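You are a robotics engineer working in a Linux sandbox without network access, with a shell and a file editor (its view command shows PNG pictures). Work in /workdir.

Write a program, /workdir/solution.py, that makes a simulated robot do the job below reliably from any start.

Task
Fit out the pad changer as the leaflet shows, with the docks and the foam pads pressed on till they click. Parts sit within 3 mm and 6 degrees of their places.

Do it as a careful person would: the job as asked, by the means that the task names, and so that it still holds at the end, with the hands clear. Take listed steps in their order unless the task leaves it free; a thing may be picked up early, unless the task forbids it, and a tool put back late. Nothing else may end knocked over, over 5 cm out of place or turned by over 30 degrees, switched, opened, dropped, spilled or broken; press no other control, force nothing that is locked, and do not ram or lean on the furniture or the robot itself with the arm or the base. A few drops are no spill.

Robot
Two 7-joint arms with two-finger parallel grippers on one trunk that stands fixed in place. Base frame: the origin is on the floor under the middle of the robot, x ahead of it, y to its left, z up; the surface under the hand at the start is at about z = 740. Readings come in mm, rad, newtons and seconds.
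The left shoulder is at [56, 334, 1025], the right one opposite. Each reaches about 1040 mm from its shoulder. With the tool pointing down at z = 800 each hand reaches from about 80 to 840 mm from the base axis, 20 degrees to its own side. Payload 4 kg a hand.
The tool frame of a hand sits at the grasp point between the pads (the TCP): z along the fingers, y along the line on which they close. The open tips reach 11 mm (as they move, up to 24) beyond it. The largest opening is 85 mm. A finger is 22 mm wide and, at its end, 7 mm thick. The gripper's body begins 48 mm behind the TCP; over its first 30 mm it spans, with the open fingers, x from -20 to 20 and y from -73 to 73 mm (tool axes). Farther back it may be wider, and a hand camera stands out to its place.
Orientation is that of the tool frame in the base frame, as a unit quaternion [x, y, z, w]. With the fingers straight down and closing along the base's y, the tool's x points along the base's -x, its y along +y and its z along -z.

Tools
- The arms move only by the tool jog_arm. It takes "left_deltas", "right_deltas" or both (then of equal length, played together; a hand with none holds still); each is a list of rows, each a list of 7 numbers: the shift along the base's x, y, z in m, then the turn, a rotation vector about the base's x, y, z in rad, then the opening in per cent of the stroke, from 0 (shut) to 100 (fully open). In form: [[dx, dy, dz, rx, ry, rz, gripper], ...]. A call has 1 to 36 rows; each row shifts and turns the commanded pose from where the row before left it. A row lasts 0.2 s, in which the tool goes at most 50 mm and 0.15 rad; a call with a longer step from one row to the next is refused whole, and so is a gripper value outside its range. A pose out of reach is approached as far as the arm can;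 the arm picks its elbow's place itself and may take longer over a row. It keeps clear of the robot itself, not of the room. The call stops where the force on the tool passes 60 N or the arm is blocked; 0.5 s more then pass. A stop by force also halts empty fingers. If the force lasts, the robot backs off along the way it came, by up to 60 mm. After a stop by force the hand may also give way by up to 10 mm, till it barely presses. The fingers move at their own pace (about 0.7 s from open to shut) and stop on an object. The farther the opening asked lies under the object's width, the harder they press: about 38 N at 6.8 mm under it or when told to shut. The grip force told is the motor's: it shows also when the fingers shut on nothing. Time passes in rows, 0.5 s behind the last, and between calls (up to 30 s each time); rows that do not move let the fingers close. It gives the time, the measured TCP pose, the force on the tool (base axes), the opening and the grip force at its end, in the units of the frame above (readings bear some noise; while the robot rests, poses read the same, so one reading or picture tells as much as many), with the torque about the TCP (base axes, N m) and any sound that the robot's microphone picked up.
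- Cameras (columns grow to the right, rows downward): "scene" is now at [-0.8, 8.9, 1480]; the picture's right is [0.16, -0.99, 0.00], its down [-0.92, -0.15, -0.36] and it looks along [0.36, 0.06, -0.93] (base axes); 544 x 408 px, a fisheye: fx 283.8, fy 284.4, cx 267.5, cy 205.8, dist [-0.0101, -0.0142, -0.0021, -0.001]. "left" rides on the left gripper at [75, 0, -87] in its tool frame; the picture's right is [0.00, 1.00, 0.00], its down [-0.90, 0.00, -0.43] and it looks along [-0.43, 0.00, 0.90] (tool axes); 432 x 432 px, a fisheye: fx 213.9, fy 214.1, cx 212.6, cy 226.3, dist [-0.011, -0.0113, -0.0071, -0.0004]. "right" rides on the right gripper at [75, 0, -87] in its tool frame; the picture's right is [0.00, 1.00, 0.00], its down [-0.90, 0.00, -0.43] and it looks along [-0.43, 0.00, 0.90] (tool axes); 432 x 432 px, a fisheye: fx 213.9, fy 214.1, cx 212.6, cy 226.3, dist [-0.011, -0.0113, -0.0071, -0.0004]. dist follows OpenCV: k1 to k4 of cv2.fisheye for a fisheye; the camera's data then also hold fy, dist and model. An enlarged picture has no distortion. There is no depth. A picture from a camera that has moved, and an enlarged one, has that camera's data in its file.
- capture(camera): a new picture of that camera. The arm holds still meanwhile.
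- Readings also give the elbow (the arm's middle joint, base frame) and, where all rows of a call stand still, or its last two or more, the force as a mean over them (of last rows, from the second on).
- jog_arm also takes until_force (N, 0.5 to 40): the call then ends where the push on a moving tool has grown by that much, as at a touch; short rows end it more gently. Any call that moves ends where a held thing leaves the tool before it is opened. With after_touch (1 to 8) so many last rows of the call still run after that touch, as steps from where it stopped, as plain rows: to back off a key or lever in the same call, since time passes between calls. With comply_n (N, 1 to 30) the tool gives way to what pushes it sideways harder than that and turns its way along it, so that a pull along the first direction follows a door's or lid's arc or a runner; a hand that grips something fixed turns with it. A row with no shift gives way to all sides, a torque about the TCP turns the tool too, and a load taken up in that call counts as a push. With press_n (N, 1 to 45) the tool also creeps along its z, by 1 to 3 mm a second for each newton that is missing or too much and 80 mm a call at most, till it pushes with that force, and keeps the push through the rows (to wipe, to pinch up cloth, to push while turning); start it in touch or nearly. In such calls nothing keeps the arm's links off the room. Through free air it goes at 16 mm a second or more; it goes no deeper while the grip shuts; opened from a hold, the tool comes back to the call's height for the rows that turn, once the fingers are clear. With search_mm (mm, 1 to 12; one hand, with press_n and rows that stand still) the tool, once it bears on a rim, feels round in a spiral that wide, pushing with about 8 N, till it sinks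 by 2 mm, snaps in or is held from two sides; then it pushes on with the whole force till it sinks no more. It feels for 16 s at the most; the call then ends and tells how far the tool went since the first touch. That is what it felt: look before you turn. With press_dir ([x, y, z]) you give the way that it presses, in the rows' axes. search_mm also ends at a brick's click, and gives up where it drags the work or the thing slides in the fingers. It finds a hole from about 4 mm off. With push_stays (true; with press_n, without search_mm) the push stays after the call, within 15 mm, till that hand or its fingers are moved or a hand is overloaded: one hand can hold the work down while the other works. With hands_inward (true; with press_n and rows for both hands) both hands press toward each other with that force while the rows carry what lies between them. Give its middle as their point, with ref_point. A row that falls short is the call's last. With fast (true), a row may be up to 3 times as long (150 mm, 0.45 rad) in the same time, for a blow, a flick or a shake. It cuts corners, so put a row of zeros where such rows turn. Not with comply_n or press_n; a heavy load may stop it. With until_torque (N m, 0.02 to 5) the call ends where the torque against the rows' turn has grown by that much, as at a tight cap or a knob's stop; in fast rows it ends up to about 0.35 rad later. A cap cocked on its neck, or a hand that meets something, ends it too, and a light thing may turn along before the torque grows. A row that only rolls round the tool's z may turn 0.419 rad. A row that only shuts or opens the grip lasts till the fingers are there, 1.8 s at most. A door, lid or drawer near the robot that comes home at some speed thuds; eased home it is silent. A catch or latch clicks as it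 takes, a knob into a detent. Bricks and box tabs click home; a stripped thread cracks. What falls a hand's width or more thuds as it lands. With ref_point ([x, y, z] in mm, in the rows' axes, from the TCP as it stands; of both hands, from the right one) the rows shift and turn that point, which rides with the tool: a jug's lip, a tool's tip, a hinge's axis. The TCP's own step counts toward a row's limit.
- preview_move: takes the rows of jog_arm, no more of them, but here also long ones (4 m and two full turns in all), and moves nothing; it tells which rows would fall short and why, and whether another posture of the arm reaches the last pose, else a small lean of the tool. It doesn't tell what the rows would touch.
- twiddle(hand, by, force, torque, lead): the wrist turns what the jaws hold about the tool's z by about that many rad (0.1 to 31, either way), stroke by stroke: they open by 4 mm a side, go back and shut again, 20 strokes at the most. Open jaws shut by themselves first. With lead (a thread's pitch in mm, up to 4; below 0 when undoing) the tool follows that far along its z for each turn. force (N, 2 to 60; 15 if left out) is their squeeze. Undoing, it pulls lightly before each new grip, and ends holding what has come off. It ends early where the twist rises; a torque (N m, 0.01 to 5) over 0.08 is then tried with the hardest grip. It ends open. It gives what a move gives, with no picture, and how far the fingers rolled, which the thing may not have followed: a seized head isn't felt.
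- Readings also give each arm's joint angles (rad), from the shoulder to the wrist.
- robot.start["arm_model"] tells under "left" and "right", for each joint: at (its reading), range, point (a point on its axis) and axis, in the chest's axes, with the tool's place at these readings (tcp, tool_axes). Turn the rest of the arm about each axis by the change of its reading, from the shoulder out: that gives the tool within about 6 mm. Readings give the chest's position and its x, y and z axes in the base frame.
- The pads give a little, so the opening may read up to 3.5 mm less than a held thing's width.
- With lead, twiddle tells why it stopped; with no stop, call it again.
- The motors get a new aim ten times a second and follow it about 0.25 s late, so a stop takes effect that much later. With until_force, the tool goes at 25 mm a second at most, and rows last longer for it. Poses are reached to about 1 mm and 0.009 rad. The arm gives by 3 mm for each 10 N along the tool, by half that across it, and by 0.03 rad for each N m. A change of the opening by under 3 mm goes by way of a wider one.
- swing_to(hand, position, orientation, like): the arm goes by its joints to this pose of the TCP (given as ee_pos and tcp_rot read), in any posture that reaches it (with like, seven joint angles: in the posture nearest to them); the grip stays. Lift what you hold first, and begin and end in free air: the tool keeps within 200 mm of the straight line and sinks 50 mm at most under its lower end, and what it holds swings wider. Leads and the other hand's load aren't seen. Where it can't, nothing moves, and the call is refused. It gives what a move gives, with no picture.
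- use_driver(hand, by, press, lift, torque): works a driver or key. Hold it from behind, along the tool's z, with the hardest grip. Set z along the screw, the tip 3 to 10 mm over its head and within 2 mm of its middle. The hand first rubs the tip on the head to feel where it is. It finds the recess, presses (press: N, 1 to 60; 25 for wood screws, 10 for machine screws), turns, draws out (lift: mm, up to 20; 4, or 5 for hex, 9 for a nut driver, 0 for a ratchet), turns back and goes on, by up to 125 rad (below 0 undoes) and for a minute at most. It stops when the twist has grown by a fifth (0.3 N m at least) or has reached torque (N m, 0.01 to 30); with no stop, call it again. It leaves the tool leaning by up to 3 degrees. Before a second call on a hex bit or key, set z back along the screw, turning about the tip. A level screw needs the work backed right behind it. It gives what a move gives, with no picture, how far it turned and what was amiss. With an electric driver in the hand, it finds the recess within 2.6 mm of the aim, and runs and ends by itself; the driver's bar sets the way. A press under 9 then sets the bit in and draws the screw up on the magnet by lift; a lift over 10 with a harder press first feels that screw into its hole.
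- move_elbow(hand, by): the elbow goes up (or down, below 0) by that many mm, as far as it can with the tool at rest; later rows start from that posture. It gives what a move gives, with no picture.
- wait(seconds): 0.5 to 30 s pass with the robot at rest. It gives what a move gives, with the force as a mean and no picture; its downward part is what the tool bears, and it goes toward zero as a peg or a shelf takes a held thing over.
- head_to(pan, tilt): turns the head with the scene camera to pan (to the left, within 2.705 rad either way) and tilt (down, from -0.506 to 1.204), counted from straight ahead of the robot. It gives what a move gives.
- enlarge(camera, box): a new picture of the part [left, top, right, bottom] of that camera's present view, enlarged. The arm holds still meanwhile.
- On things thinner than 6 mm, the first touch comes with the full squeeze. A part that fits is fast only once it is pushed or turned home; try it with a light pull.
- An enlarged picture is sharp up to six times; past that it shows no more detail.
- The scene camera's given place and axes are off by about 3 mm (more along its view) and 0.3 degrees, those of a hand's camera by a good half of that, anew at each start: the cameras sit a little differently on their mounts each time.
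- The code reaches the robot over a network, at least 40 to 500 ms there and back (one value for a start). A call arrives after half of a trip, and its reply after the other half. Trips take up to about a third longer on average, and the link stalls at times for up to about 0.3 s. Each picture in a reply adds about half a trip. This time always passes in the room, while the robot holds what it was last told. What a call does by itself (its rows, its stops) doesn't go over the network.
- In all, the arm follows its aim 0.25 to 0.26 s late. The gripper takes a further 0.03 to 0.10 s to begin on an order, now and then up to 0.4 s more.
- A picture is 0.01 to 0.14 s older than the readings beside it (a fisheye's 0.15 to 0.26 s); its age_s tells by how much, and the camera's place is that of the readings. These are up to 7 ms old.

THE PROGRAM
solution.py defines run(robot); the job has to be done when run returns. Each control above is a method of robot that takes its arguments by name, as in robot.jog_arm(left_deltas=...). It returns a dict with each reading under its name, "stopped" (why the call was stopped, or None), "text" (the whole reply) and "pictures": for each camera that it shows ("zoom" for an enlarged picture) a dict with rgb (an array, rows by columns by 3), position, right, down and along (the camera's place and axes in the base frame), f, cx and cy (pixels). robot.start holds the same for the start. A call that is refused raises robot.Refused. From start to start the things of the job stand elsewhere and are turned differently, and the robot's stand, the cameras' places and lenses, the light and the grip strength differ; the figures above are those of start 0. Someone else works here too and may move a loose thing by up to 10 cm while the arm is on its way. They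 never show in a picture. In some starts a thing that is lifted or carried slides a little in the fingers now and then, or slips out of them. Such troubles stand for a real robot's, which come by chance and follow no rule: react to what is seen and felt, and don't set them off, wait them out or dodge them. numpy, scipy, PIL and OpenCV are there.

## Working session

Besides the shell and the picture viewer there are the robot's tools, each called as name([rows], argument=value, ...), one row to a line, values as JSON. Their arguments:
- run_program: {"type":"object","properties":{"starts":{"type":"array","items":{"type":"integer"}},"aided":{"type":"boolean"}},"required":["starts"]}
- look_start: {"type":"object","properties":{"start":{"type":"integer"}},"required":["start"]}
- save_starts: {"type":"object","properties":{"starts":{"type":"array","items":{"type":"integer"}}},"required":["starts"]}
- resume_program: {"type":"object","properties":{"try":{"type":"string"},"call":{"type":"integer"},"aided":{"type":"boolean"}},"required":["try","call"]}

Start 0 reads:
time: 0.0
left_ee_pos: [460.1, 289.5, 1033.4]
left_tcp_rot: [-0.001, 1.0, 0.0, 0.001]
left_wrist_force: [0.3, 0.6, -0.5]
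left_wrist_torque: [0.02, 0.0, -0.01]
left_finger_gap: 85.3
left_grasp_force: 0.0
left_joint angles: [-0.721, 0.536, -1.293, 1.593, 0.52, 1.408, 2.519]
left_elbow: [211.7, 478.5, 1392.1]
right_ee_pos: [521.9, -151.2, 1012.3]
right_tcp_rot: [-0.001, 1.0, 0.0, 0.0]
right_wrist_force: [0.2, -0.9, 0.1]
right_wrist_torque: [0.02, 0.0, -0.01]
right_finger_gap: 85.1
right_grasp_force: 0.0
right_joint angles: [-0.026, 0.56, -0.679, 1.333, 0.347, 1.367, 2.494]
right_elbow: [279.6, -344.6, 1383.0]
chest position: [-0.1, -0.0, 1024.8]
chest axes: [[1.0, 0.0004, 0.0], [-0.0004, 1.0, 0.0], [0.0, 0.0, 1.0]]
head pan, tilt: [0.159, 1.201]
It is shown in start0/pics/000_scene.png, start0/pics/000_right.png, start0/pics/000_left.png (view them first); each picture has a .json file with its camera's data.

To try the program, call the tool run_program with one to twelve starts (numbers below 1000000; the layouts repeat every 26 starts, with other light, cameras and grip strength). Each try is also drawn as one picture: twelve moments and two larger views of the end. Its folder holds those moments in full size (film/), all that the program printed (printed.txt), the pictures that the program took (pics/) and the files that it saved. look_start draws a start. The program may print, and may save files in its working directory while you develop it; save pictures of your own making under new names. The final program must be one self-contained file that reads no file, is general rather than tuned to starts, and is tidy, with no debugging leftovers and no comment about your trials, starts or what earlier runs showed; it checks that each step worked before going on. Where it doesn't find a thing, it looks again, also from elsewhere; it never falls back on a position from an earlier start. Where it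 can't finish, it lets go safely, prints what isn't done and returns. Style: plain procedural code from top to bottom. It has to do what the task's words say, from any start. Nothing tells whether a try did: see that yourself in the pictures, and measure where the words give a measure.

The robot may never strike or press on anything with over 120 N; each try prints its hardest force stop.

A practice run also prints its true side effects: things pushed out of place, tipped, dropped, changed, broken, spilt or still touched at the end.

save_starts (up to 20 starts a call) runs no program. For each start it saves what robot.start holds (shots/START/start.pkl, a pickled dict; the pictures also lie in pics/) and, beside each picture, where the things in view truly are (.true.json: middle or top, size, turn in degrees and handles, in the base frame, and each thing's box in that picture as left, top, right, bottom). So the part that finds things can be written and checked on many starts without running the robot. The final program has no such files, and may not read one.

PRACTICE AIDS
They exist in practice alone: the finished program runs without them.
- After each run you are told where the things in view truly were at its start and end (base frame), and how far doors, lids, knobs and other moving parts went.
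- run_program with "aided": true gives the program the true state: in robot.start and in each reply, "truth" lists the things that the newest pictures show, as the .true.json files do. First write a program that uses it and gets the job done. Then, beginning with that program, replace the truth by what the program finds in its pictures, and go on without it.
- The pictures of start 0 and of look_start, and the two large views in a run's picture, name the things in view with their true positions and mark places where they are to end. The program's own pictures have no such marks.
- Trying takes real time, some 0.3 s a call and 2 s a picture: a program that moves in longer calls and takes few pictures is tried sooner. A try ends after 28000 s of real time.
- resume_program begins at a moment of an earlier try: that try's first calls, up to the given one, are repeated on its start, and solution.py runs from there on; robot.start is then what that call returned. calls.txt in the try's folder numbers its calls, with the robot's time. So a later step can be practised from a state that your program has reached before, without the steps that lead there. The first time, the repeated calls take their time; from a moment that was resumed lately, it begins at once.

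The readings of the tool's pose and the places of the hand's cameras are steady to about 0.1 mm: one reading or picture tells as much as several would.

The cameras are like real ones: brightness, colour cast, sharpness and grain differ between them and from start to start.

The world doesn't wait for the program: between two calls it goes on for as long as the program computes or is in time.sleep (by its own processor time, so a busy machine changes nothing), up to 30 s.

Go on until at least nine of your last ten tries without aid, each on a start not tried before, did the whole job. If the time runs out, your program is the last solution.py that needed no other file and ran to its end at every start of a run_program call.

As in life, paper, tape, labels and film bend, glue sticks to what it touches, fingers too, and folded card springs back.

```bash
cd /workdir; ls -laR . | head -50; cat start0/pics/*.json; nproc; free -g
```

```text
.:
total 16
drwxr-xr-x  4 agent agent 4096 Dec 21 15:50 .
drwxr-xr-x 22 root  root  4096 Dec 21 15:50 ..
drwxr-xr-x  2 agent agent 4096 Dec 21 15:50 pics
drwxr-xr-x  3 agent agent 4096 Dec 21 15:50 start0

./pics:
total 8
drwxr-xr-x 2 agent agent 4096 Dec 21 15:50 .
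drwxr-xr-x 4 agent agent 4096 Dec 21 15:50 ..

./start0:
total 12
drwxr-xr-x 3 agent agent 4096 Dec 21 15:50 .
drwxr-xr-x 4 agent agent 4096 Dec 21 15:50 ..
drwxr-xr-x 2 agent agent 4096 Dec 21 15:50 pics

./start0/pics:
total 788
drwxr-xr-x 2 agent agent   4096 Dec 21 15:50 .
drwxr-xr-x 3 agent agent   4096 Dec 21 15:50 ..
-rw-r--r-- 1 agent agent    268 Jan  1  1970 000_left.json
-rw-r--r-- 1 agent agent 245971 Jan  1  1970 000_left.png
-rw-r--r-- 1 agent agent    272 Jan  1  1970 000_right.json
-rw-r--r-- 1 agent agent 229529 Jan  1  1970 000_right.png
-rw-r--r-- 1 agent agent    270 Jan  1  1970 000_scene.json
-rw-r--r-- 1 agent agent 302098 Jan  1  1970 000_scene.png
{"position": [384.9, 289.4, 1120.9], "right": [-0.0015, 1.0, -0.0003], "down": [0.902, 0.0015, 0.4317], "along": [0.4317, 0.0003, -0.902], "f": 213.9, "cx": 212.6, "cy": 226.3, "fy": 214.1, "dist": [-0.011, -0.0113, -0.0071, -0.0004], "model": "fisheye", "age_s": 0.2}{"position": [446.8, -151.2, 1099.9], "right": [-0.0008, 1.0, 0.0002], "down": [0.9027, 0.0006, 0.4304], "along": [0.4304, 0.0006, -0.9027], "f": 213.9, "cx": 212.6, "cy": 226.3, "fy": 214.1, "dist": [-0.011, -0.0113, -0.0071, -0.0004], "model": "fisheye", "age_s": 0.186}{"position": [-0.8, 8.9, 1480.0], "right": [0.1591, -0.9873, 0.0], "down": [-0.9202, -0.1483, -0.3624], "along": [0.3577, 0.0577, -0.932], "f": 283.8, "cx": 267.5, "cy": 205.8, "fy": 284.4, "dist": [-0.0101, -0.0142, -0.0021, -0.001], "model": "fisheye", "age_s": 0.198}2
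               total        used        free      shared  buff/cache   available
Mem:               3           0           3           0           0           3
Swap:              0           0           0
```

View /workdir/start0/pics/000_scene.png

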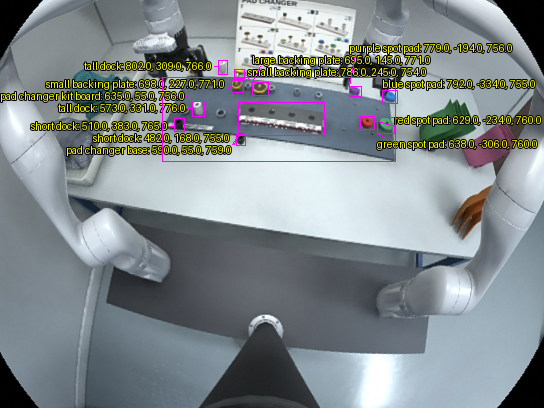

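View /workdir/start0/pics/000_right.png

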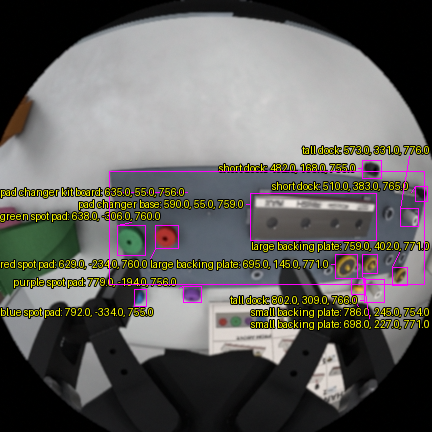

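View /workdir/start0/pics/000_left.png

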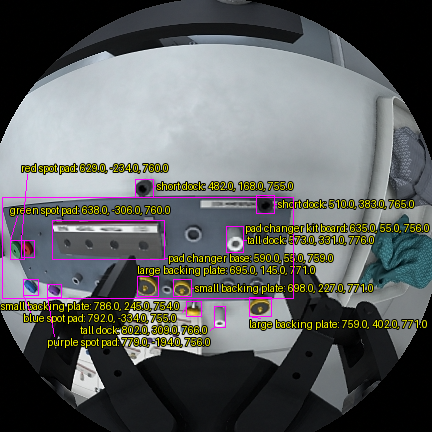

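save_starts(starts=[0,1,2,3,4,5,6,7,8,9,10,11,12])

```text
shots/0: start.pkl, pics/000_scene.true.json, pics/000_right.true.json, pics/000_left.true.json
shots/1: start.pkl, pics/000_scene.true.json, pics/000_right.true.json, pics/000_left.true.json
shots/2: start.pkl, pics/000_scene.true.json, pics/000_right.true.json, pics/000_left.true.json
shots/3: start.pkl, pics/000_scene.true.json, pics/000_right.true.json, pics/000_left.true.json
shots/4: start.pkl, pics/000_scene.true.json, pics/000_right.true.json, pics/000_left.true.json
shots/5: start.pkl, pics/000_scene.true.json, pics/000_right.true.json, pics/000_left.true.json
shots/6: start.pkl, pics/000_scene.true.json, pics/000_right.true.json, pics/000_left.true.json
shots/7: start.pkl, pics/000_scene.true.json, pics/000_right.true.json, pics/000_left.true.json
shots/8: start.pkl, pics/000_scene.true.json, pics/000_right.true.json, pics/000_left.true.json
shots/9: start.pkl, pics/000_scene.true.json, pics/000_right.true.json, pics/000_left.true.json
shots/10: start.pkl, pics/000_scene.true.json, pics/000_right.true.json, pics/000_left.true.json
shots/11: start.pkl, pics/000_scene.true.json, pics/000_right.true.json, pics/000_left.true.json
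shots/12: start.pkl, pics/000_scene.true.json, pics/000_right.true.json, pics/000_left.true.json
```

look_start(start=1)

```text
time: 0.0
left_ee_pos: [442.9, 123.9, 1054.6]
left_tcp_rot: [0.0, 1.0, 0.0, 0.0]
left_wrist_force: [-0.2, 0.7, -1.5]
left_wrist_torque: [-0.01, -0.02, 0.01]
left_finger_gap: 85.3
left_grasp_force: 0.0
left_joint angles: [0.08, 0.367, -0.599, 1.449, 0.206, 1.391, 2.456]
left_elbow: [206.5, 321.4, 1418.7]
right_ee_pos: [541.2, -317.2, 1001.4]
right_tcp_rot: [0.0, 1.0, 0.0, 0.001]
right_wrist_force: [0.4, 0.3, -0.3]
right_wrist_torque: [0.02, -0.04, 0.02]
right_finger_gap: 85.1
right_grasp_force: 0.1
right_joint angles: [-0.576, 0.686, -1.114, 1.405, 0.613, 1.421, 2.609]
right_elbow: [276.1, -480.7, 1354.7]
chest position: [0.2, -0.1, 1024.7]
chest axes: [[1.0, 0.0004, 0.0], [-0.0004, 1.0, 0.0], [0.0, 0.0, 1.0]]
head pan, tilt: [-0.211, 0.864]
pictures: runs/002_start1/pics/000_scene.png, runs/002_start1/pics/000_right.png, runs/002_start1/pics/000_left.png
```

```bash
cd /workdir; cat shots/0/pics/000_scene.true.json; echo; ls -R shots/0 runs; python3 -c "
import pickle
s=pickle.load(open('shots/0/start.pkl','rb'))
for k,v in s.items():
    if k=='pictures':
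        for c,p in v.items(): print(c,{a:(b if a!='rgb' else b.shape) for a,b in p.items()})
    else: print(k,v)
"; python3 -c "import cv2,scipy,numpy,sys;print(cv2.__version__,scipy.__version__,numpy.__version__,sys.version)"; pip list 2>/dev/null
```

```text
{"time_s": 0.0, "things": [{"name": "large backing plate", "centre": [759.0, 402.0, 771.0], "size": [50.0, 50.0, 42.0], "yaw": -41.0, "tilt": 0, "foot_top_z": [750.0, 792.0]}, {"name": "small backing plate", "centre": [786.0, 245.0, 754.0], "size": [36.0, 36.0, 42.0], "yaw": -141.0, "tilt": 63, "foot_top_z": [723.0, 785.0], "box": [234, 69, 244, 78]}, {"name": "large backing plate", "centre": [695.0, 145.0, 771.0], "size": [50.0, 50.0, 42.0], "yaw": -153.0, "tilt": 0, "foot_top_z": [750.0, 792.0], "box": [252, 82, 268, 95]}, {"name": "small backing plate", "centre": [698.0, 227.0, 771.0], "size": [36.0, 36.0, 42.0], "yaw": -4.0, "tilt": 0, "foot_top_z": [750.0, 792.0], "box": [231, 80, 243, 92]}, {"name": "short dock", "centre": [482.0, 168.0, 755.0], "size": [28.0, 28.0, 30.0], "yaw": 6.0, "tilt": 0, "foot_top_z": [740.0, 770.0], "box": [236, 134, 245, 145]}, {"name": "blue spot pad", "centre": [792.0, -334.0, 755.0], "size": [54.0, 54.0, 20.0], "yaw": 65.0, "tilt": 11, "foot_top_z": [739.0, 771.0], "box": [382, 90, 397, 103]}, {"name": "tall dock", "centre": [802.0, 309.0, 766.0], "size": [28.0, 28.0, 52.0], "yaw": 135.0, "tilt": 0, "foot_top_z": [740.0, 792.0], "box": [218, 60, 227, 74]}, {"name": "purple spot pad", "centre": [779.0, -194.0, 756.0], "size": [40.0, 40.0, 20.0], "yaw": 98.0, "tilt": 19, "foot_top_z": [739.0, 773.0], "box": [349, 86, 361, 96]}, {"name": "short dock", "centre": [510.0, 383.0, 765.0], "size": [28.0, 28.0, 30.0], "yaw": 16.0, "tilt": 0, "foot_top_z": [750.0, 780.0], "box": [174, 118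, 184, 131]}, {"name": "green spot pad", "centre": [638.0, -306.0, 760.0], "size": [54.0, 54.0, 20.0], "yaw": -71.0, "tilt": 0, "foot_top_z": [750.0, 770.0], "box": [377, 117, 394, 133]}, {"name": "tall dock", "centre": [573.0, 331.0, 776.0], "size": [28.0, 28.0, 52.0], "yaw": -3.0, "tilt": 0, "foot_top_z": [750.0, 802.0], "box": [192, 101, 204, 116]}, {"name": "red spot pad", "centre": [629.0, -234.0, 760.0], "size": [40.0, 40.0, 20.0], "yaw": -3.0, "tilt": 0, "foot_top_z": [750.0, 770.0], "box": [360, 116, 374, 129]}, {"name": "pad changer base", "centre": [590.0, 55.0, 759.0], "size": [270.0, 80.0, 18.0], "yaw": -90.0, "tilt": 0, "foot_top_z": [750.0, 768.0], "box": [238, 102, 324, 135]}, {"name": "pad changer kit board", "centre": [635.0, 55.0, 756.0], "size": [780.0, 260.0, 32.0], "yaw": -90.0, "tilt": 0, "foot_top_z": [740.0, 772.0], "box": [162, 77, 395, 161]}]}
runs:
002_start1

runs/002_start1:
pics

runs/002_start1/pics:
000_left.json
000_left.png
000_right.json
000_right.png
000_scene.json
000_scene.png

shots/0:
pics
start.pkl

shots/0/pics:
000_left.json
000_left.png
000_left.true.json
000_right.json
000_right.png
000_right.true.json
000_scene.json
000_scene.png
000_scene.true.json
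stopped None
text time: 0.0
left_ee_pos: [460.1, 289.5, 1033.4]
left_tcp_rot: [-0.001, 1.0, 0.0, 0.001]
left_wrist_force: [0.3, 0.6, -0.5]
left_wrist_torque: [0.02, 0.0, -0.01]
left_finger_gap: 85.3
left_grasp_force: 0.0
left_joint angles: [-0.721, 0.536, -1.293, 1.593, 0.52, 1.408, 2.519]
left_elbow: [211.7, 478.5, 1392.1]
right_ee_pos: [521.9, -151.2, 1012.3]
right_tcp_rot: [-0.001, 1.0, 0.0, 0.0]
right_wrist_force: [0.2, -0.9, 0.1]
right_wrist_torque: [0.02, 0.0, -0.01]
right_finger_gap: 85.1
right_grasp_force: 0.0
right_joint angles: [-0.026, 0.56, -0.679, 1.333, 0.347, 1.367, 2.494]
right_elbow: [279.6, -344.6, 1383.0]
chest position: [-0.1, -0.0, 1024.8]
chest axes: [[1.0, 0.0004, 0.0], [-0.0004, 1.0, 0.0], [0.0, 0.0, 1.0]]
head pan, tilt: [0.159, 1.201]
time 0.0
left_ee_pos [460.1, 289.5, 1033.4]
left_tcp_rot [-0.001, 1.0, 0.0, 0.001]
left_wrist_force [0.3, 0.6, -0.5]
left_wrist_torque [0.02, 0.0, -0.01]
left_finger_gap 85.3
left_grasp_force 0.0
left_joint angles [-0.721, 0.536, -1.293, 1.593, 0.52, 1.408, 2.519]
left_elbow [211.7, 478.5, 1392.1]
right_ee_pos [521.9, -151.2, 1012.3]
right_tcp_rot [-0.001, 1.0, 0.0, 0.0]
right_wrist_force [0.2, -0.9, 0.1]
right_wrist_torque [0.02, 0.0, -0.01]
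right_finger_gap 85.1
right_grasp_force 0.0
right_joint angles [-0.026, 0.56, -0.679, 1.333, 0.347, 1.367, 2.494]
right_elbow [279.6, -344.6, 1383.0]
chest position [-0.1, -0.0, 1024.8]
chest axes [[1.0, 0.0004, 0.0], [-0.0004, 1.0, 0.0], [0.0, 0.0, 1.0]]
head pan, tilt [0.159, 1.201]
scene {'position': array([-8.00e-01,  8.90e+00,  1.48e+03]), 'right': array([ 0.1591, -0.9873,  0.    ]), 'down': array([-0.9202, -0.1483, -0.3624]), 'along': array([ 0.3577,  0.0577, -0.932 ]), 'f': 283.8, 'cx': 267.5, 'cy': 205.8, 'fy': 284.4, 'dist': array([-0.0101, -0.0142, -0.0021, -0.001 ]), 'model': 'fisheye', 'age_s': 0.198, 'rgb': (408, 544, 3)}
right {'position': array([ 446.8, -151.2, 1099.9]), 'right': array([-8.e-04,  1.e+00,  2.e-04]), 'down': array([9.027e-01, 6.000e-04, 4.304e-01]), 'along': array([ 4.304e-01,  6.000e-04, -9.027e-01]), 'f': 213.9, 'cx': 212.6, 'cy': 226.3, 'fy': 214.1, 'dist': array([-0.011 , -0.0113, -0.0071, -0.0004]), 'model': 'fisheye', 'age_s': 0.186, 'rgb': (432, 432, 3)}
left {'position': array([ 384.9,  289.4, 1120.9]), 'right': array([-1.5e-03,  1.0e+00, -3.0e-04]), 'down': array([0.902 , 0.0015, 0.4317]), 'along': array([ 4.317e-01,  3.000e-04, -9.020e-01]), 'f': 213.9, 'cx': 212.6, 'cy': 226.3, 'fy': 214.1, 'dist': array([-0.011 , -0.0113, -0.0071, -0.0004]), 'model': 'fisheye', 'age_s': 0.2, 'rgb': (432, 432, 3)}
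arm_model {'left': {'at': [-0.71995, 0.53494, -1.29346, 1.59383, 0.52011, 1.40935, 2.51816], 'range': [[-3.05433, 3.05433], [-2.19911, 2.19911], [-3.05433, 3.05433], [0.03491, 2.53073], [-3.05433, 3.05433], [-2.04204, 2.04204], [-3.05433, 3.05433]], 'point': [[60.0, 330.0, -128.4], [56.5, 334.0, 0.0], [132.9, 409.6, 181.0], [210.7, 475.5, 365.1], [375.1, 350.8, 335.0], [460.0, 289.7, 318.1], [460.1, 289.4, 150.6]], 'axis': [[0.0, 0.0, -1.0], [-0.6594, 0.7518, 0.0], [0.3833, 0.3362, 0.8603], [0.4415, 0.7514, -0.4904], [0.8022, -0.5754, -0.1594], [0.5829, 0.8125, 0.0003], [0.0013, -0.0005, -1.0]], 'slides': [False, False, False, False, False, False, False], 'tcp': [460.3, 289.4, 8.6], 'tool_axes': [[-1.0, -0.0011, -0.0013], [-0.0011, 1.0, -0.0005], [0.0013, -0.0005, -1.0]]}, 'right': {'at': [-0.02548, 0.5599, -0.67858, 1.33413, 0.34732, 1.36607, 2.4946], 'range': [[-3.05433, 3.05433], [-2.19911, 2.19911], [-3.05433, 3.05433], [0.03491, 2.53073], [-3.05433, 3.05433], [-2.04204, 2.04204], [-3.05433, 3.05433]], 'point': [[60.0, -330.0, -128.4], [59.9, -335.4, 0.0], [171.4, -344.6, 178.3], [279.8, -342.4, 358.6], [439.3, -214.2, 318.4], [522.0, -151.5, 296.9], [521.8, -151.4, 129.4]], 'axis': [[0.0, 0.0, 1.0], [0.0254, 0.9997, 0.0], [-0.5309, 0.0135, -0.8473], [-0.5119, 0.7917, 0.3334], [-0.7809, -0.5906, 0.2033], [-0.6032, 0.7976, 0.0001], [0.0, 0.0, 1.0]], 'slides': [False, False, False, False, False, False, False], 'tcp': [521.8, -151.4, -12.6], 'tool_axes': [[-1.0, -0.0005, 0.0], [-0.0005, 1.0, 0.0], [0.0, 0.0, -1.0]]}}
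4.12.0 1.16.1 2.3.5 3.13.15 (main, Aug  5 2026, 12:25:43) [GCC 15.3.0]
```

View /workdir/runs/002_start1/pics/000_scene.png

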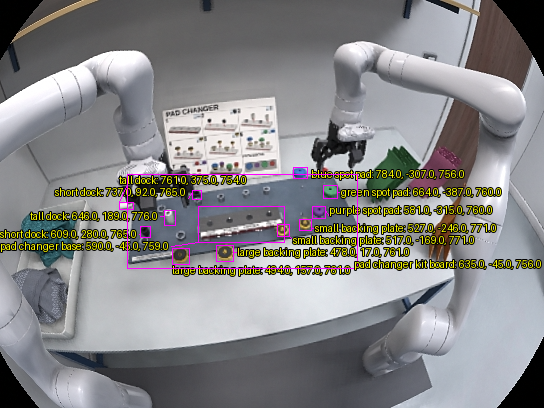

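```bash
cd /workdir; cat > solution.py <<'EOF'
import numpy as np, pickle
def run(robot):
    r = robot.head_to(pan=0.0, tilt=0.7)
    print(r["text"])
    print(r.keys())
    r = robot.capture(camera="scene")
    p = r["pictures"]["scene"]
    def px(P):
        d = np.array(P) - p["position"]
        x,y,z = d@p["right"], d@p["down"], d@p["along"]
        rr = np.hypot(x,y); th = np.arctan2(rr,z)
        return p["cx"]+p["f"]*th*x/rr, p["cy"]+p["f"]*th*y/rr
    y0 = [t for t in robot.start["truth"] if "base" in t["name"]][0]["centre"][1] if isinstance(robot.start["truth"], list) else 0
    print(robot.start["truth"])
    u,v = px([900,y0,860])
    r = robot.enlarge(camera="scene", box=[int(u-80),int(v-60),int(u+80),int(v+60)])
    print(r["text"]); print({k:(v if k!='rgb' else v.shape) for k,v in r["pictures"]["zoom"].items()})
    for du in (-35,35):
        for dv in (-22,22):
            r = robot.enlarge(camera="scene", box=[int(u+du-44),int(v+dv-33),int(u+du+44),int(v+dv+33)])
    for yy in (-280,0,280):
        u,v = px([640,y0+yy,760])
        r = robot.enlarge(camera="scene", box=[int(u-70),int(v-52),int(u+70),int(v+52)])
EOF
```

```text
(no output)
```

run_program(starts=[0], aided=true)

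```text
start 0: the program ran to its end; ended at 3 s after 10 calls; force stops 0; side effects: none; picture: runs/003_start0/film.png
truly, at the start (base frame, mm): large backing plate middle [759.0, 402.0, 771.0], turned -41.0 degrees; small backing plate middle [786.0, 245.0, 754.0], turned -141.0 degrees; large backing plate middle [695.0, 145.0, 771.0], turned -153.0 degrees; small backing plate middle [698.0, 227.0, 771.0], turned -4.0 degrees; short dock middle [482.0, 168.0, 755.0], turned 6.0 degrees; blue spot pad middle [792.0, -334.0, 755.0], turned 65.0 degrees; tall dock middle [802.0, 309.0, 766.0], turned 135.0 degrees; purple spot pad middle [779.0, -194.0, 756.0], turned 98.0 degrees; short dock middle [510.0, 383.0, 765.0], turned 16.0 degrees; green spot pad middle [638.0, -306.0, 760.0], turned -71.0 degrees; tall dock middle [573.0, 331.0, 776.0], turned -3.0 degrees; red spot pad middle [629.0, -234.0, 760.0], turned -3.0 degrees; pad changer base middle [590.0, 55.0, 759.0], turned -90.0 degrees; pad changer kit board middle [635.0, 55.0, 756.0], turned -90.0 degrees
truly, at the end (base frame, mm): large backing plate middle [759.0, 402.0, 771.0], turned -41.0 degrees; small backing plate middle [786.0, 245.0, 754.0], turned -141.0 degrees; large backing plate middle [695.0, 145.0, 771.0], turned -153.0 degrees; small backing plate middle [698.0, 227.0, 771.0], turned -4.0 degrees; short dock middle [482.0, 168.0, 755.0], turned 6.0 degrees; blue spot pad middle [792.0, -334.0, 755.0], turned 65.0 degrees; tall dock middle [802.0, 309.0, 766.0], turned 135.0 degrees; purple spot pad middle [779.0, -194.0, 756.0], turned 98.0 degrees; short dock middle [510.0, 383.0, 765.0], turned 16.0 degrees; green spot pad middle [638.0, -306.0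, 760.0], turned -71.0 degrees; tall dock middle [573.0, 331.0, 776.0], turned -3.0 degrees; red spot pad middle [629.0, -234.0, 760.0], turned -3.0 degrees; pad changer base middle [590.0, 55.0, 759.0], turned -90.0 degrees; pad changer kit board middle [635.0, 55.0, 756.0], turned -90.0 degrees
torque', 'right_finger_gap', 'right_grasp_force', 'right_joint angles', 'right_elbow', 'chest position', 'chest axes', 'head pan, tilt', 'truth', 'pictures'])
[{'name': 'large backing plate', 'centre': [759.0, 402.0, 771.0], 'size': [50.0, 50.0, 42.0], 'yaw': -41.0, 'tilt': 0, 'foot_top_z': [750.0, 792.0]}, {'name': 'small backing plate', 'centre': [786.0, 245.0, 754.0], 'size': [36.0, 36.0, 42.0], 'yaw': -141.0, 'tilt': 63, 'foot_top_z': [723.0, 785.0]}, {'name': 'large backing plate', 'centre': [695.0, 145.0, 771.0], 'size': [50.0, 50.0, 42.0], 'yaw': -153.0, 'tilt': 0, 'foot_top_z': [750.0, 792.0]}, {'name': 'small backing plate', 'centre': [698.0, 227.0, 771.0], 'size': [36.0, 36.0, 42.0], 'yaw': -4.0, 'tilt': 0, 'foot_top_z': [750.0, 792.0]}, {'name': 'short dock', 'centre': [482.0, 168.0, 755.0], 'size': [28.0, 28.0, 30.0], 'yaw': 6.0, 'tilt': 0, 'foot_top_z': [740.0, 770.0]}, {'name': 'blue spot pad', 'centre': [792.0, -334.0, 755.0], 'size': [54.0, 54.0, 20.0], 'yaw': 65.0, 'tilt': 11, 'foot_top_z': [739.0, 771.0]}, {'name': 'tall dock', 'centre': [802.0, 309.0, 766.0], 'size': [28.0, 28.0, 52.0], 'yaw': 135.0, 'tilt': 0, 'foot_top_z': [740.0, 792.0]}, {'name': 'purple spot pad', 'centre': [779.0, -194.0, 756.0], 'size': [40.0, 40.0, 20.0], 'yaw': 98.0, 'tilt': 19, 'foot_top_z': [739.0, 773.0]}, {'name': 'short dock', 'centre': [510.0, 383.0, 765.0], 'size': [28.0, 28.0, 30.0], 'yaw': 16.0, 'tilt': 0, 'foot_top_z': [750.0, 780.0]}, {'name': 'green spot pad', 'centre': [638.0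, -306.0, 760.0], 'size': [54.0, 54.0, 20.0], 'yaw': -71.0, 'tilt': 0, 'foot_top_z': [750.0, 770.0]}, {'name': 'tall dock', 'centre': [573.0, 331.0, 776.0], 'size': [28.0, 28.0, 52.0], 'yaw': -3.0, 'tilt': 0, 'foot_top_z': [750.0, 802.0]}, {'name': 'red spot pad', 'centre': [629.0, -234.0, 760.0], 'size': [40.0, 40.0, 20.0], 'yaw': -3.0, 'tilt': 0, 'foot_top_z': [750.0, 770.0]}, {'name': 'pad changer base', 'centre': [590.0, 55.0, 759.0], 'size': [270.0, 80.0, 18.0], 'yaw': -90.0, 'tilt': 0, 'foot_top_z': [750.0, 768.0]}, {'name': 'pad changer kit board', 'centre': [635.0, 55.0, 756.0], 'size': [780.0, 260.0, 32.0], 'yaw': -90.0, 'tilt': 0, 'foot_top_z': [740.0, 772.0]}]
3.21 times; it has an f, cx and cy of its own
{'position': array([ 2.900e+01, -1.000e-01,  1.516e+03]), 'right': array([-0.0017, -1.    ,  0.    ]), 'down': array([-0.6435,  0.0011, -0.7654]), 'along': array([ 0.7654, -0.0013, -0.6435]), 'f': 910.8, 'cx': 327.5, 'cy': 327.3, 'age_s': 0.21, 'rgb': (544, 544, 3)}
```

```bash
cd /workdir; ls -R runs/003_start0; cat runs/003_start0/calls.txt; cat runs/003_start0/printed.txt | head -80
```

```text
runs/003_start0:
calls.txt
film
film.png
pics
printed.txt
solution.py

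runs/003_start0/film:
00_0s.png
01_0s.png
02_0s.png
03_2s.png
04_2s.png
05_2s.png
06_2s.png
07_2s.png
08_2s.png
09_3s.png
10_3s.png
11_3s.png

runs/003_start0/pics:
000_left.json
000_left.png
000_right.json
000_right.png
000_scene.json
000_scene.png
002_scene.json
002_scene.png
003_zoom.json
003_zoom.png
004_zoom.json
004_zoom.png
005_zoom.json
005_zoom.png
006_zoom.json
006_zoom.png
007_zoom.json
007_zoom.png
008_zoom.json
008_zoom.png
009_zoom.json
009_zoom.png
010_zoom.json
010_zoom.png
1 1.4 s head_to
2 1.6 s capture
3 1.8 s enlarge
4 2.0 s enlarge
5 2.2 s enlarge
6 2.4 s enlarge
7 2.6 s enlarge
8 2.9 s enlarge
9 3.1 s enlarge
10 3.3 s enlarge
time: 1.4
left_ee_pos: [460.2, 289.4, 1033.4]
left_tcp_rot: [-0.001, 1.0, 0.0, 0.001]
left_wrist_force: [-0.4, 0.0, -0.3]
left_wrist_torque: [0.02, 0.0, -0.02]
left_finger_gap: 85.3
left_grasp_force: 0.0
left_joint angles: [-0.721, 0.536, -1.293, 1.593, 0.52, 1.408, 2.519]
left_elbow: [211.5, 476.7, 1392.1]
right_ee_pos: [521.8, -151.2, 1012.3]
right_tcp_rot: [0.0, 1.0, 0.0, 0.0]
right_wrist_force: [-0.2, -0.2, 0.7]
right_wrist_torque: [-0.06, -0.04, 0.03]
right_finger_gap: 85.1
right_grasp_force: 0.1
right_joint angles: [-0.024, 0.56, -0.679, 1.333, 0.347, 1.367, 2.494]
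right_elbow: [279.6, -344.6, 1383.0]
chest position: [-0.1, -0.0, 1024.8]
chest axes: [[1.0, 0.0, 0.0], [0.0, 1.0, 0.0], [0.0, 0.0, 1.0]]
head pan, tilt: [-0.002, 0.7]
dict_keys(['stopped', 'text', 'time', 'left_ee_pos', 'left_tcp_rot', 'left_wrist_force', 'left_wrist_torque', 'left_finger_gap', 'left_grasp_force', 'left_joint angles', 'left_elbow', 'right_ee_pos', 'right_tcp_rot', 'right_wrist_force', 'right_wrist_torque', 'right_finger_gap', 'right_grasp_force', 'right_joint angles', 'right_elbow', 'chest position', 'chest axes', 'head pan, tilt', 'truth', 'pictures'])
[{'name': 'large backing plate', 'centre': [759.0, 402.0, 771.0], 'size': [50.0, 50.0, 42.0], 'yaw': -41.0, 'tilt': 0, 'foot_top_z': [750.0, 792.0]}, {'name': 'small backing plate', 'centre': [786.0, 245.0, 754.0], 'size': [36.0, 36.0, 42.0], 'yaw': -141.0, 'tilt': 63, 'foot_top_z': [723.0, 785.0]}, {'name': 'large backing plate', 'centre': [695.0, 145.0, 771.0], 'size': [50.0, 50.0, 42.0], 'yaw': -153.0, 'tilt': 0, 'foot_top_z': [750.0, 792.0]}, {'name': 'small backing plate', 'centre': [698.0, 227.0, 771.0], 'size': [36.0, 36.0, 42.0], 'yaw': -4.0, 'tilt': 0, 'foot_top_z': [750.0, 792.0]}, {'name': 'short dock', 'centre': [482.0, 168.0, 755.0], 'size': [28.0, 28.0, 30.0], 'yaw': 6.0, 'tilt': 0, 'foot_top_z': [740.0, 770.0]}, {'name': 'blue spot pad', 'centre': [792.0, -334.0, 755.0], 'size': [54.0, 54.0, 20.0], 'yaw': 65.0, 'tilt': 11, 'foot_top_z': [739.0, 771.0]}, {'name': 'tall dock', 'centre': [802.0, 309.0, 766.0], 'size': [28.0, 28.0, 52.0], 'yaw': 135.0, 'tilt': 0, 'foot_top_z': [740.0, 792.0]}, {'name': 'purple spot pad', 'centre': [779.0, -194.0, 756.0], 'size': [40.0, 40.0, 20.0], 'yaw': 98.0, 'tilt': 19, 'foot_top_z': [739.0, 773.0]}, {'name': 'short dock', 'centre': [510.0, 383.0, 765.0], 'size':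 [28.0, 28.0, 30.0], 'yaw': 16.0, 'tilt': 0, 'foot_top_z': [750.0, 780.0]}, {'name': 'green spot pad', 'centre': [638.0, -306.0, 760.0], 'size': [54.0, 54.0, 20.0], 'yaw': -71.0, 'tilt': 0, 'foot_top_z': [750.0, 770.0]}, {'name': 'tall dock', 'centre': [573.0, 331.0, 776.0], 'size': [28.0, 28.0, 52.0], 'yaw': -3.0, 'tilt': 0, 'foot_top_z': [750.0, 802.0]}, {'name': 'red spot pad', 'centre': [629.0, -234.0, 760.0], 'size': [40.0, 40.0, 20.0], 'yaw': -3.0, 'tilt': 0, 'foot_top_z': [750.0, 770.0]}, {'name': 'pad changer base', 'centre': [590.0, 55.0, 759.0], 'size': [270.0, 80.0, 18.0], 'yaw': -90.0, 'tilt': 0, 'foot_top_z': [750.0, 768.0]}, {'name': 'pad changer kit board', 'centre': [635.0, 55.0, 756.0], 'size': [780.0, 260.0, 32.0], 'yaw': -90.0, 'tilt': 0, 'foot_top_z': [740.0, 772.0]}]
3.21 times; it has an f, cx and cy of its own
{'position': array([ 2.900e+01, -1.000e-01,  1.516e+03]), 'right': array([-0.0017, -1.    ,  0.    ]), 'down': array([-0.6435,  0.0011, -0.7654]), 'along': array([ 0.7654, -0.0013, -0.6435]), 'f': 910.8, 'cx': 327.5, 'cy': 327.3, 'age_s': 0.21, 'rgb': (544, 544, 3)}
```

View /workdir/runs/003_start0/film.png

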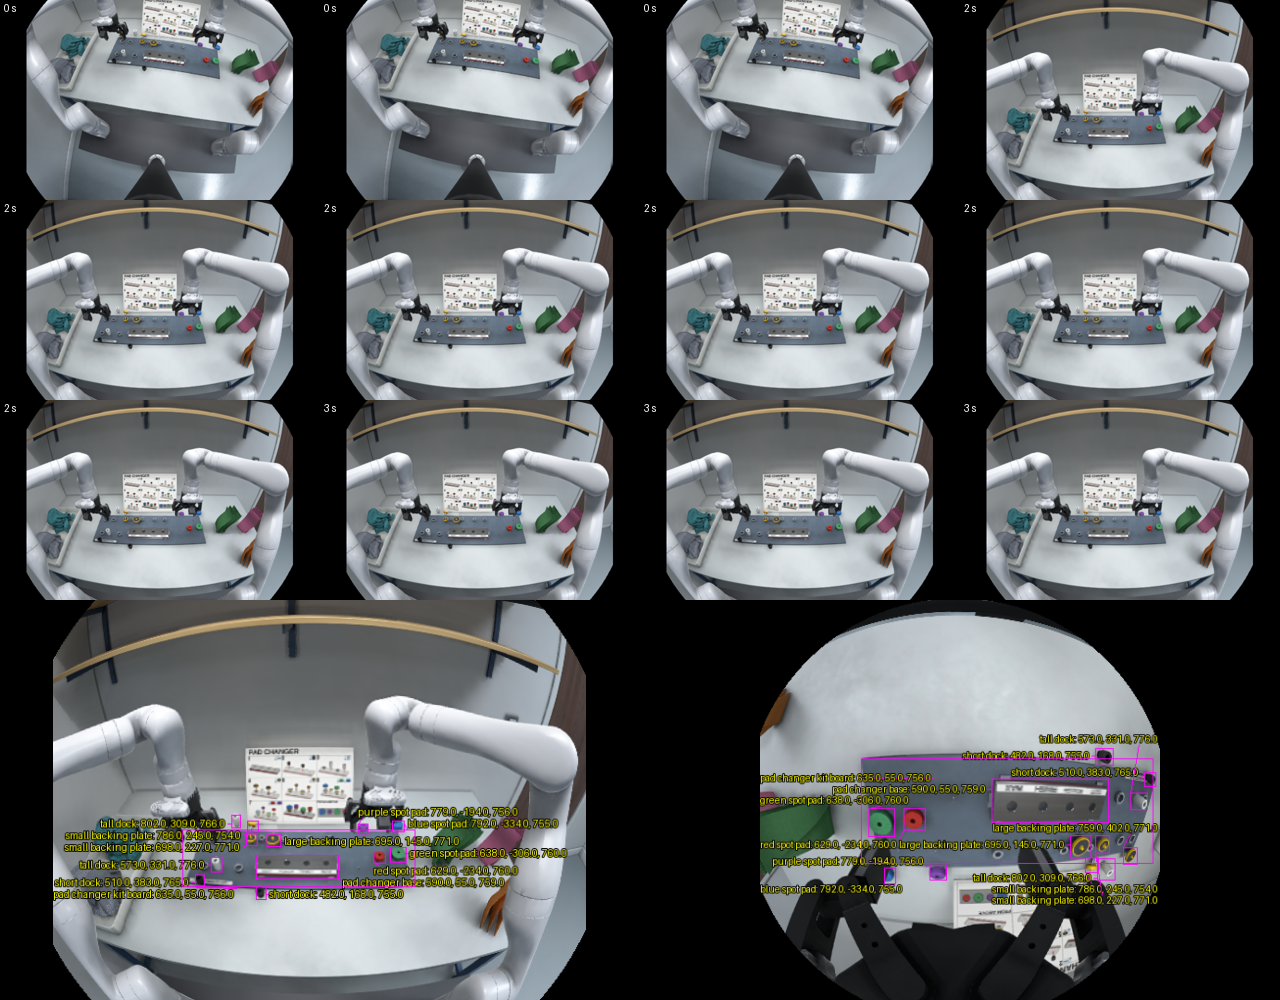

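```bash
cd /workdir; cat > mont.py <<'EOF'
import sys, cv2, numpy as np
def mont(files, out, cols=2, scale=1.0):
    ims=[cv2.imread(f) if isinstance(f,str) else f for f in files]
    ims=[cv2.resize(i,None,fx=scale,fy=scale,interpolation=cv2.INTER_CUBIC if scale>1 else cv2.INTER_AREA) for i in ims]
    h=max(i.shape[0] for i in ims); w=max(i.shape[1] for i in ims)
    rows=(len(ims)+cols-1)//cols
    M=np.zeros((rows*h,cols*w,3),np.uint8)
    for k,i in enumerate(ims):
        M[k//cols*h:k//cols*h+i.shape[0],k%cols*w:k%cols*w+i.shape[1]]=i
    cv2.imwrite(out,M)
if __name__=="__main__":
    mont(sys.argv[4:],sys.argv[1],int(sys.argv[2]),float(sys.argv[3]))
EOF
mkdir -p v; P=runs/003_start0/pics; python3 mont.py v/a.png 2 1.3 $P/004_zoom.png $P/006_zoom.png $P/005_zoom.png $P/007_zoom.png; python3 mont.py v/b.png 2 1.3 $P/003_zoom.png $P/008_zoom.png $P/009_zoom.png $P/010_zoom.png
```

```text
(no output)
```

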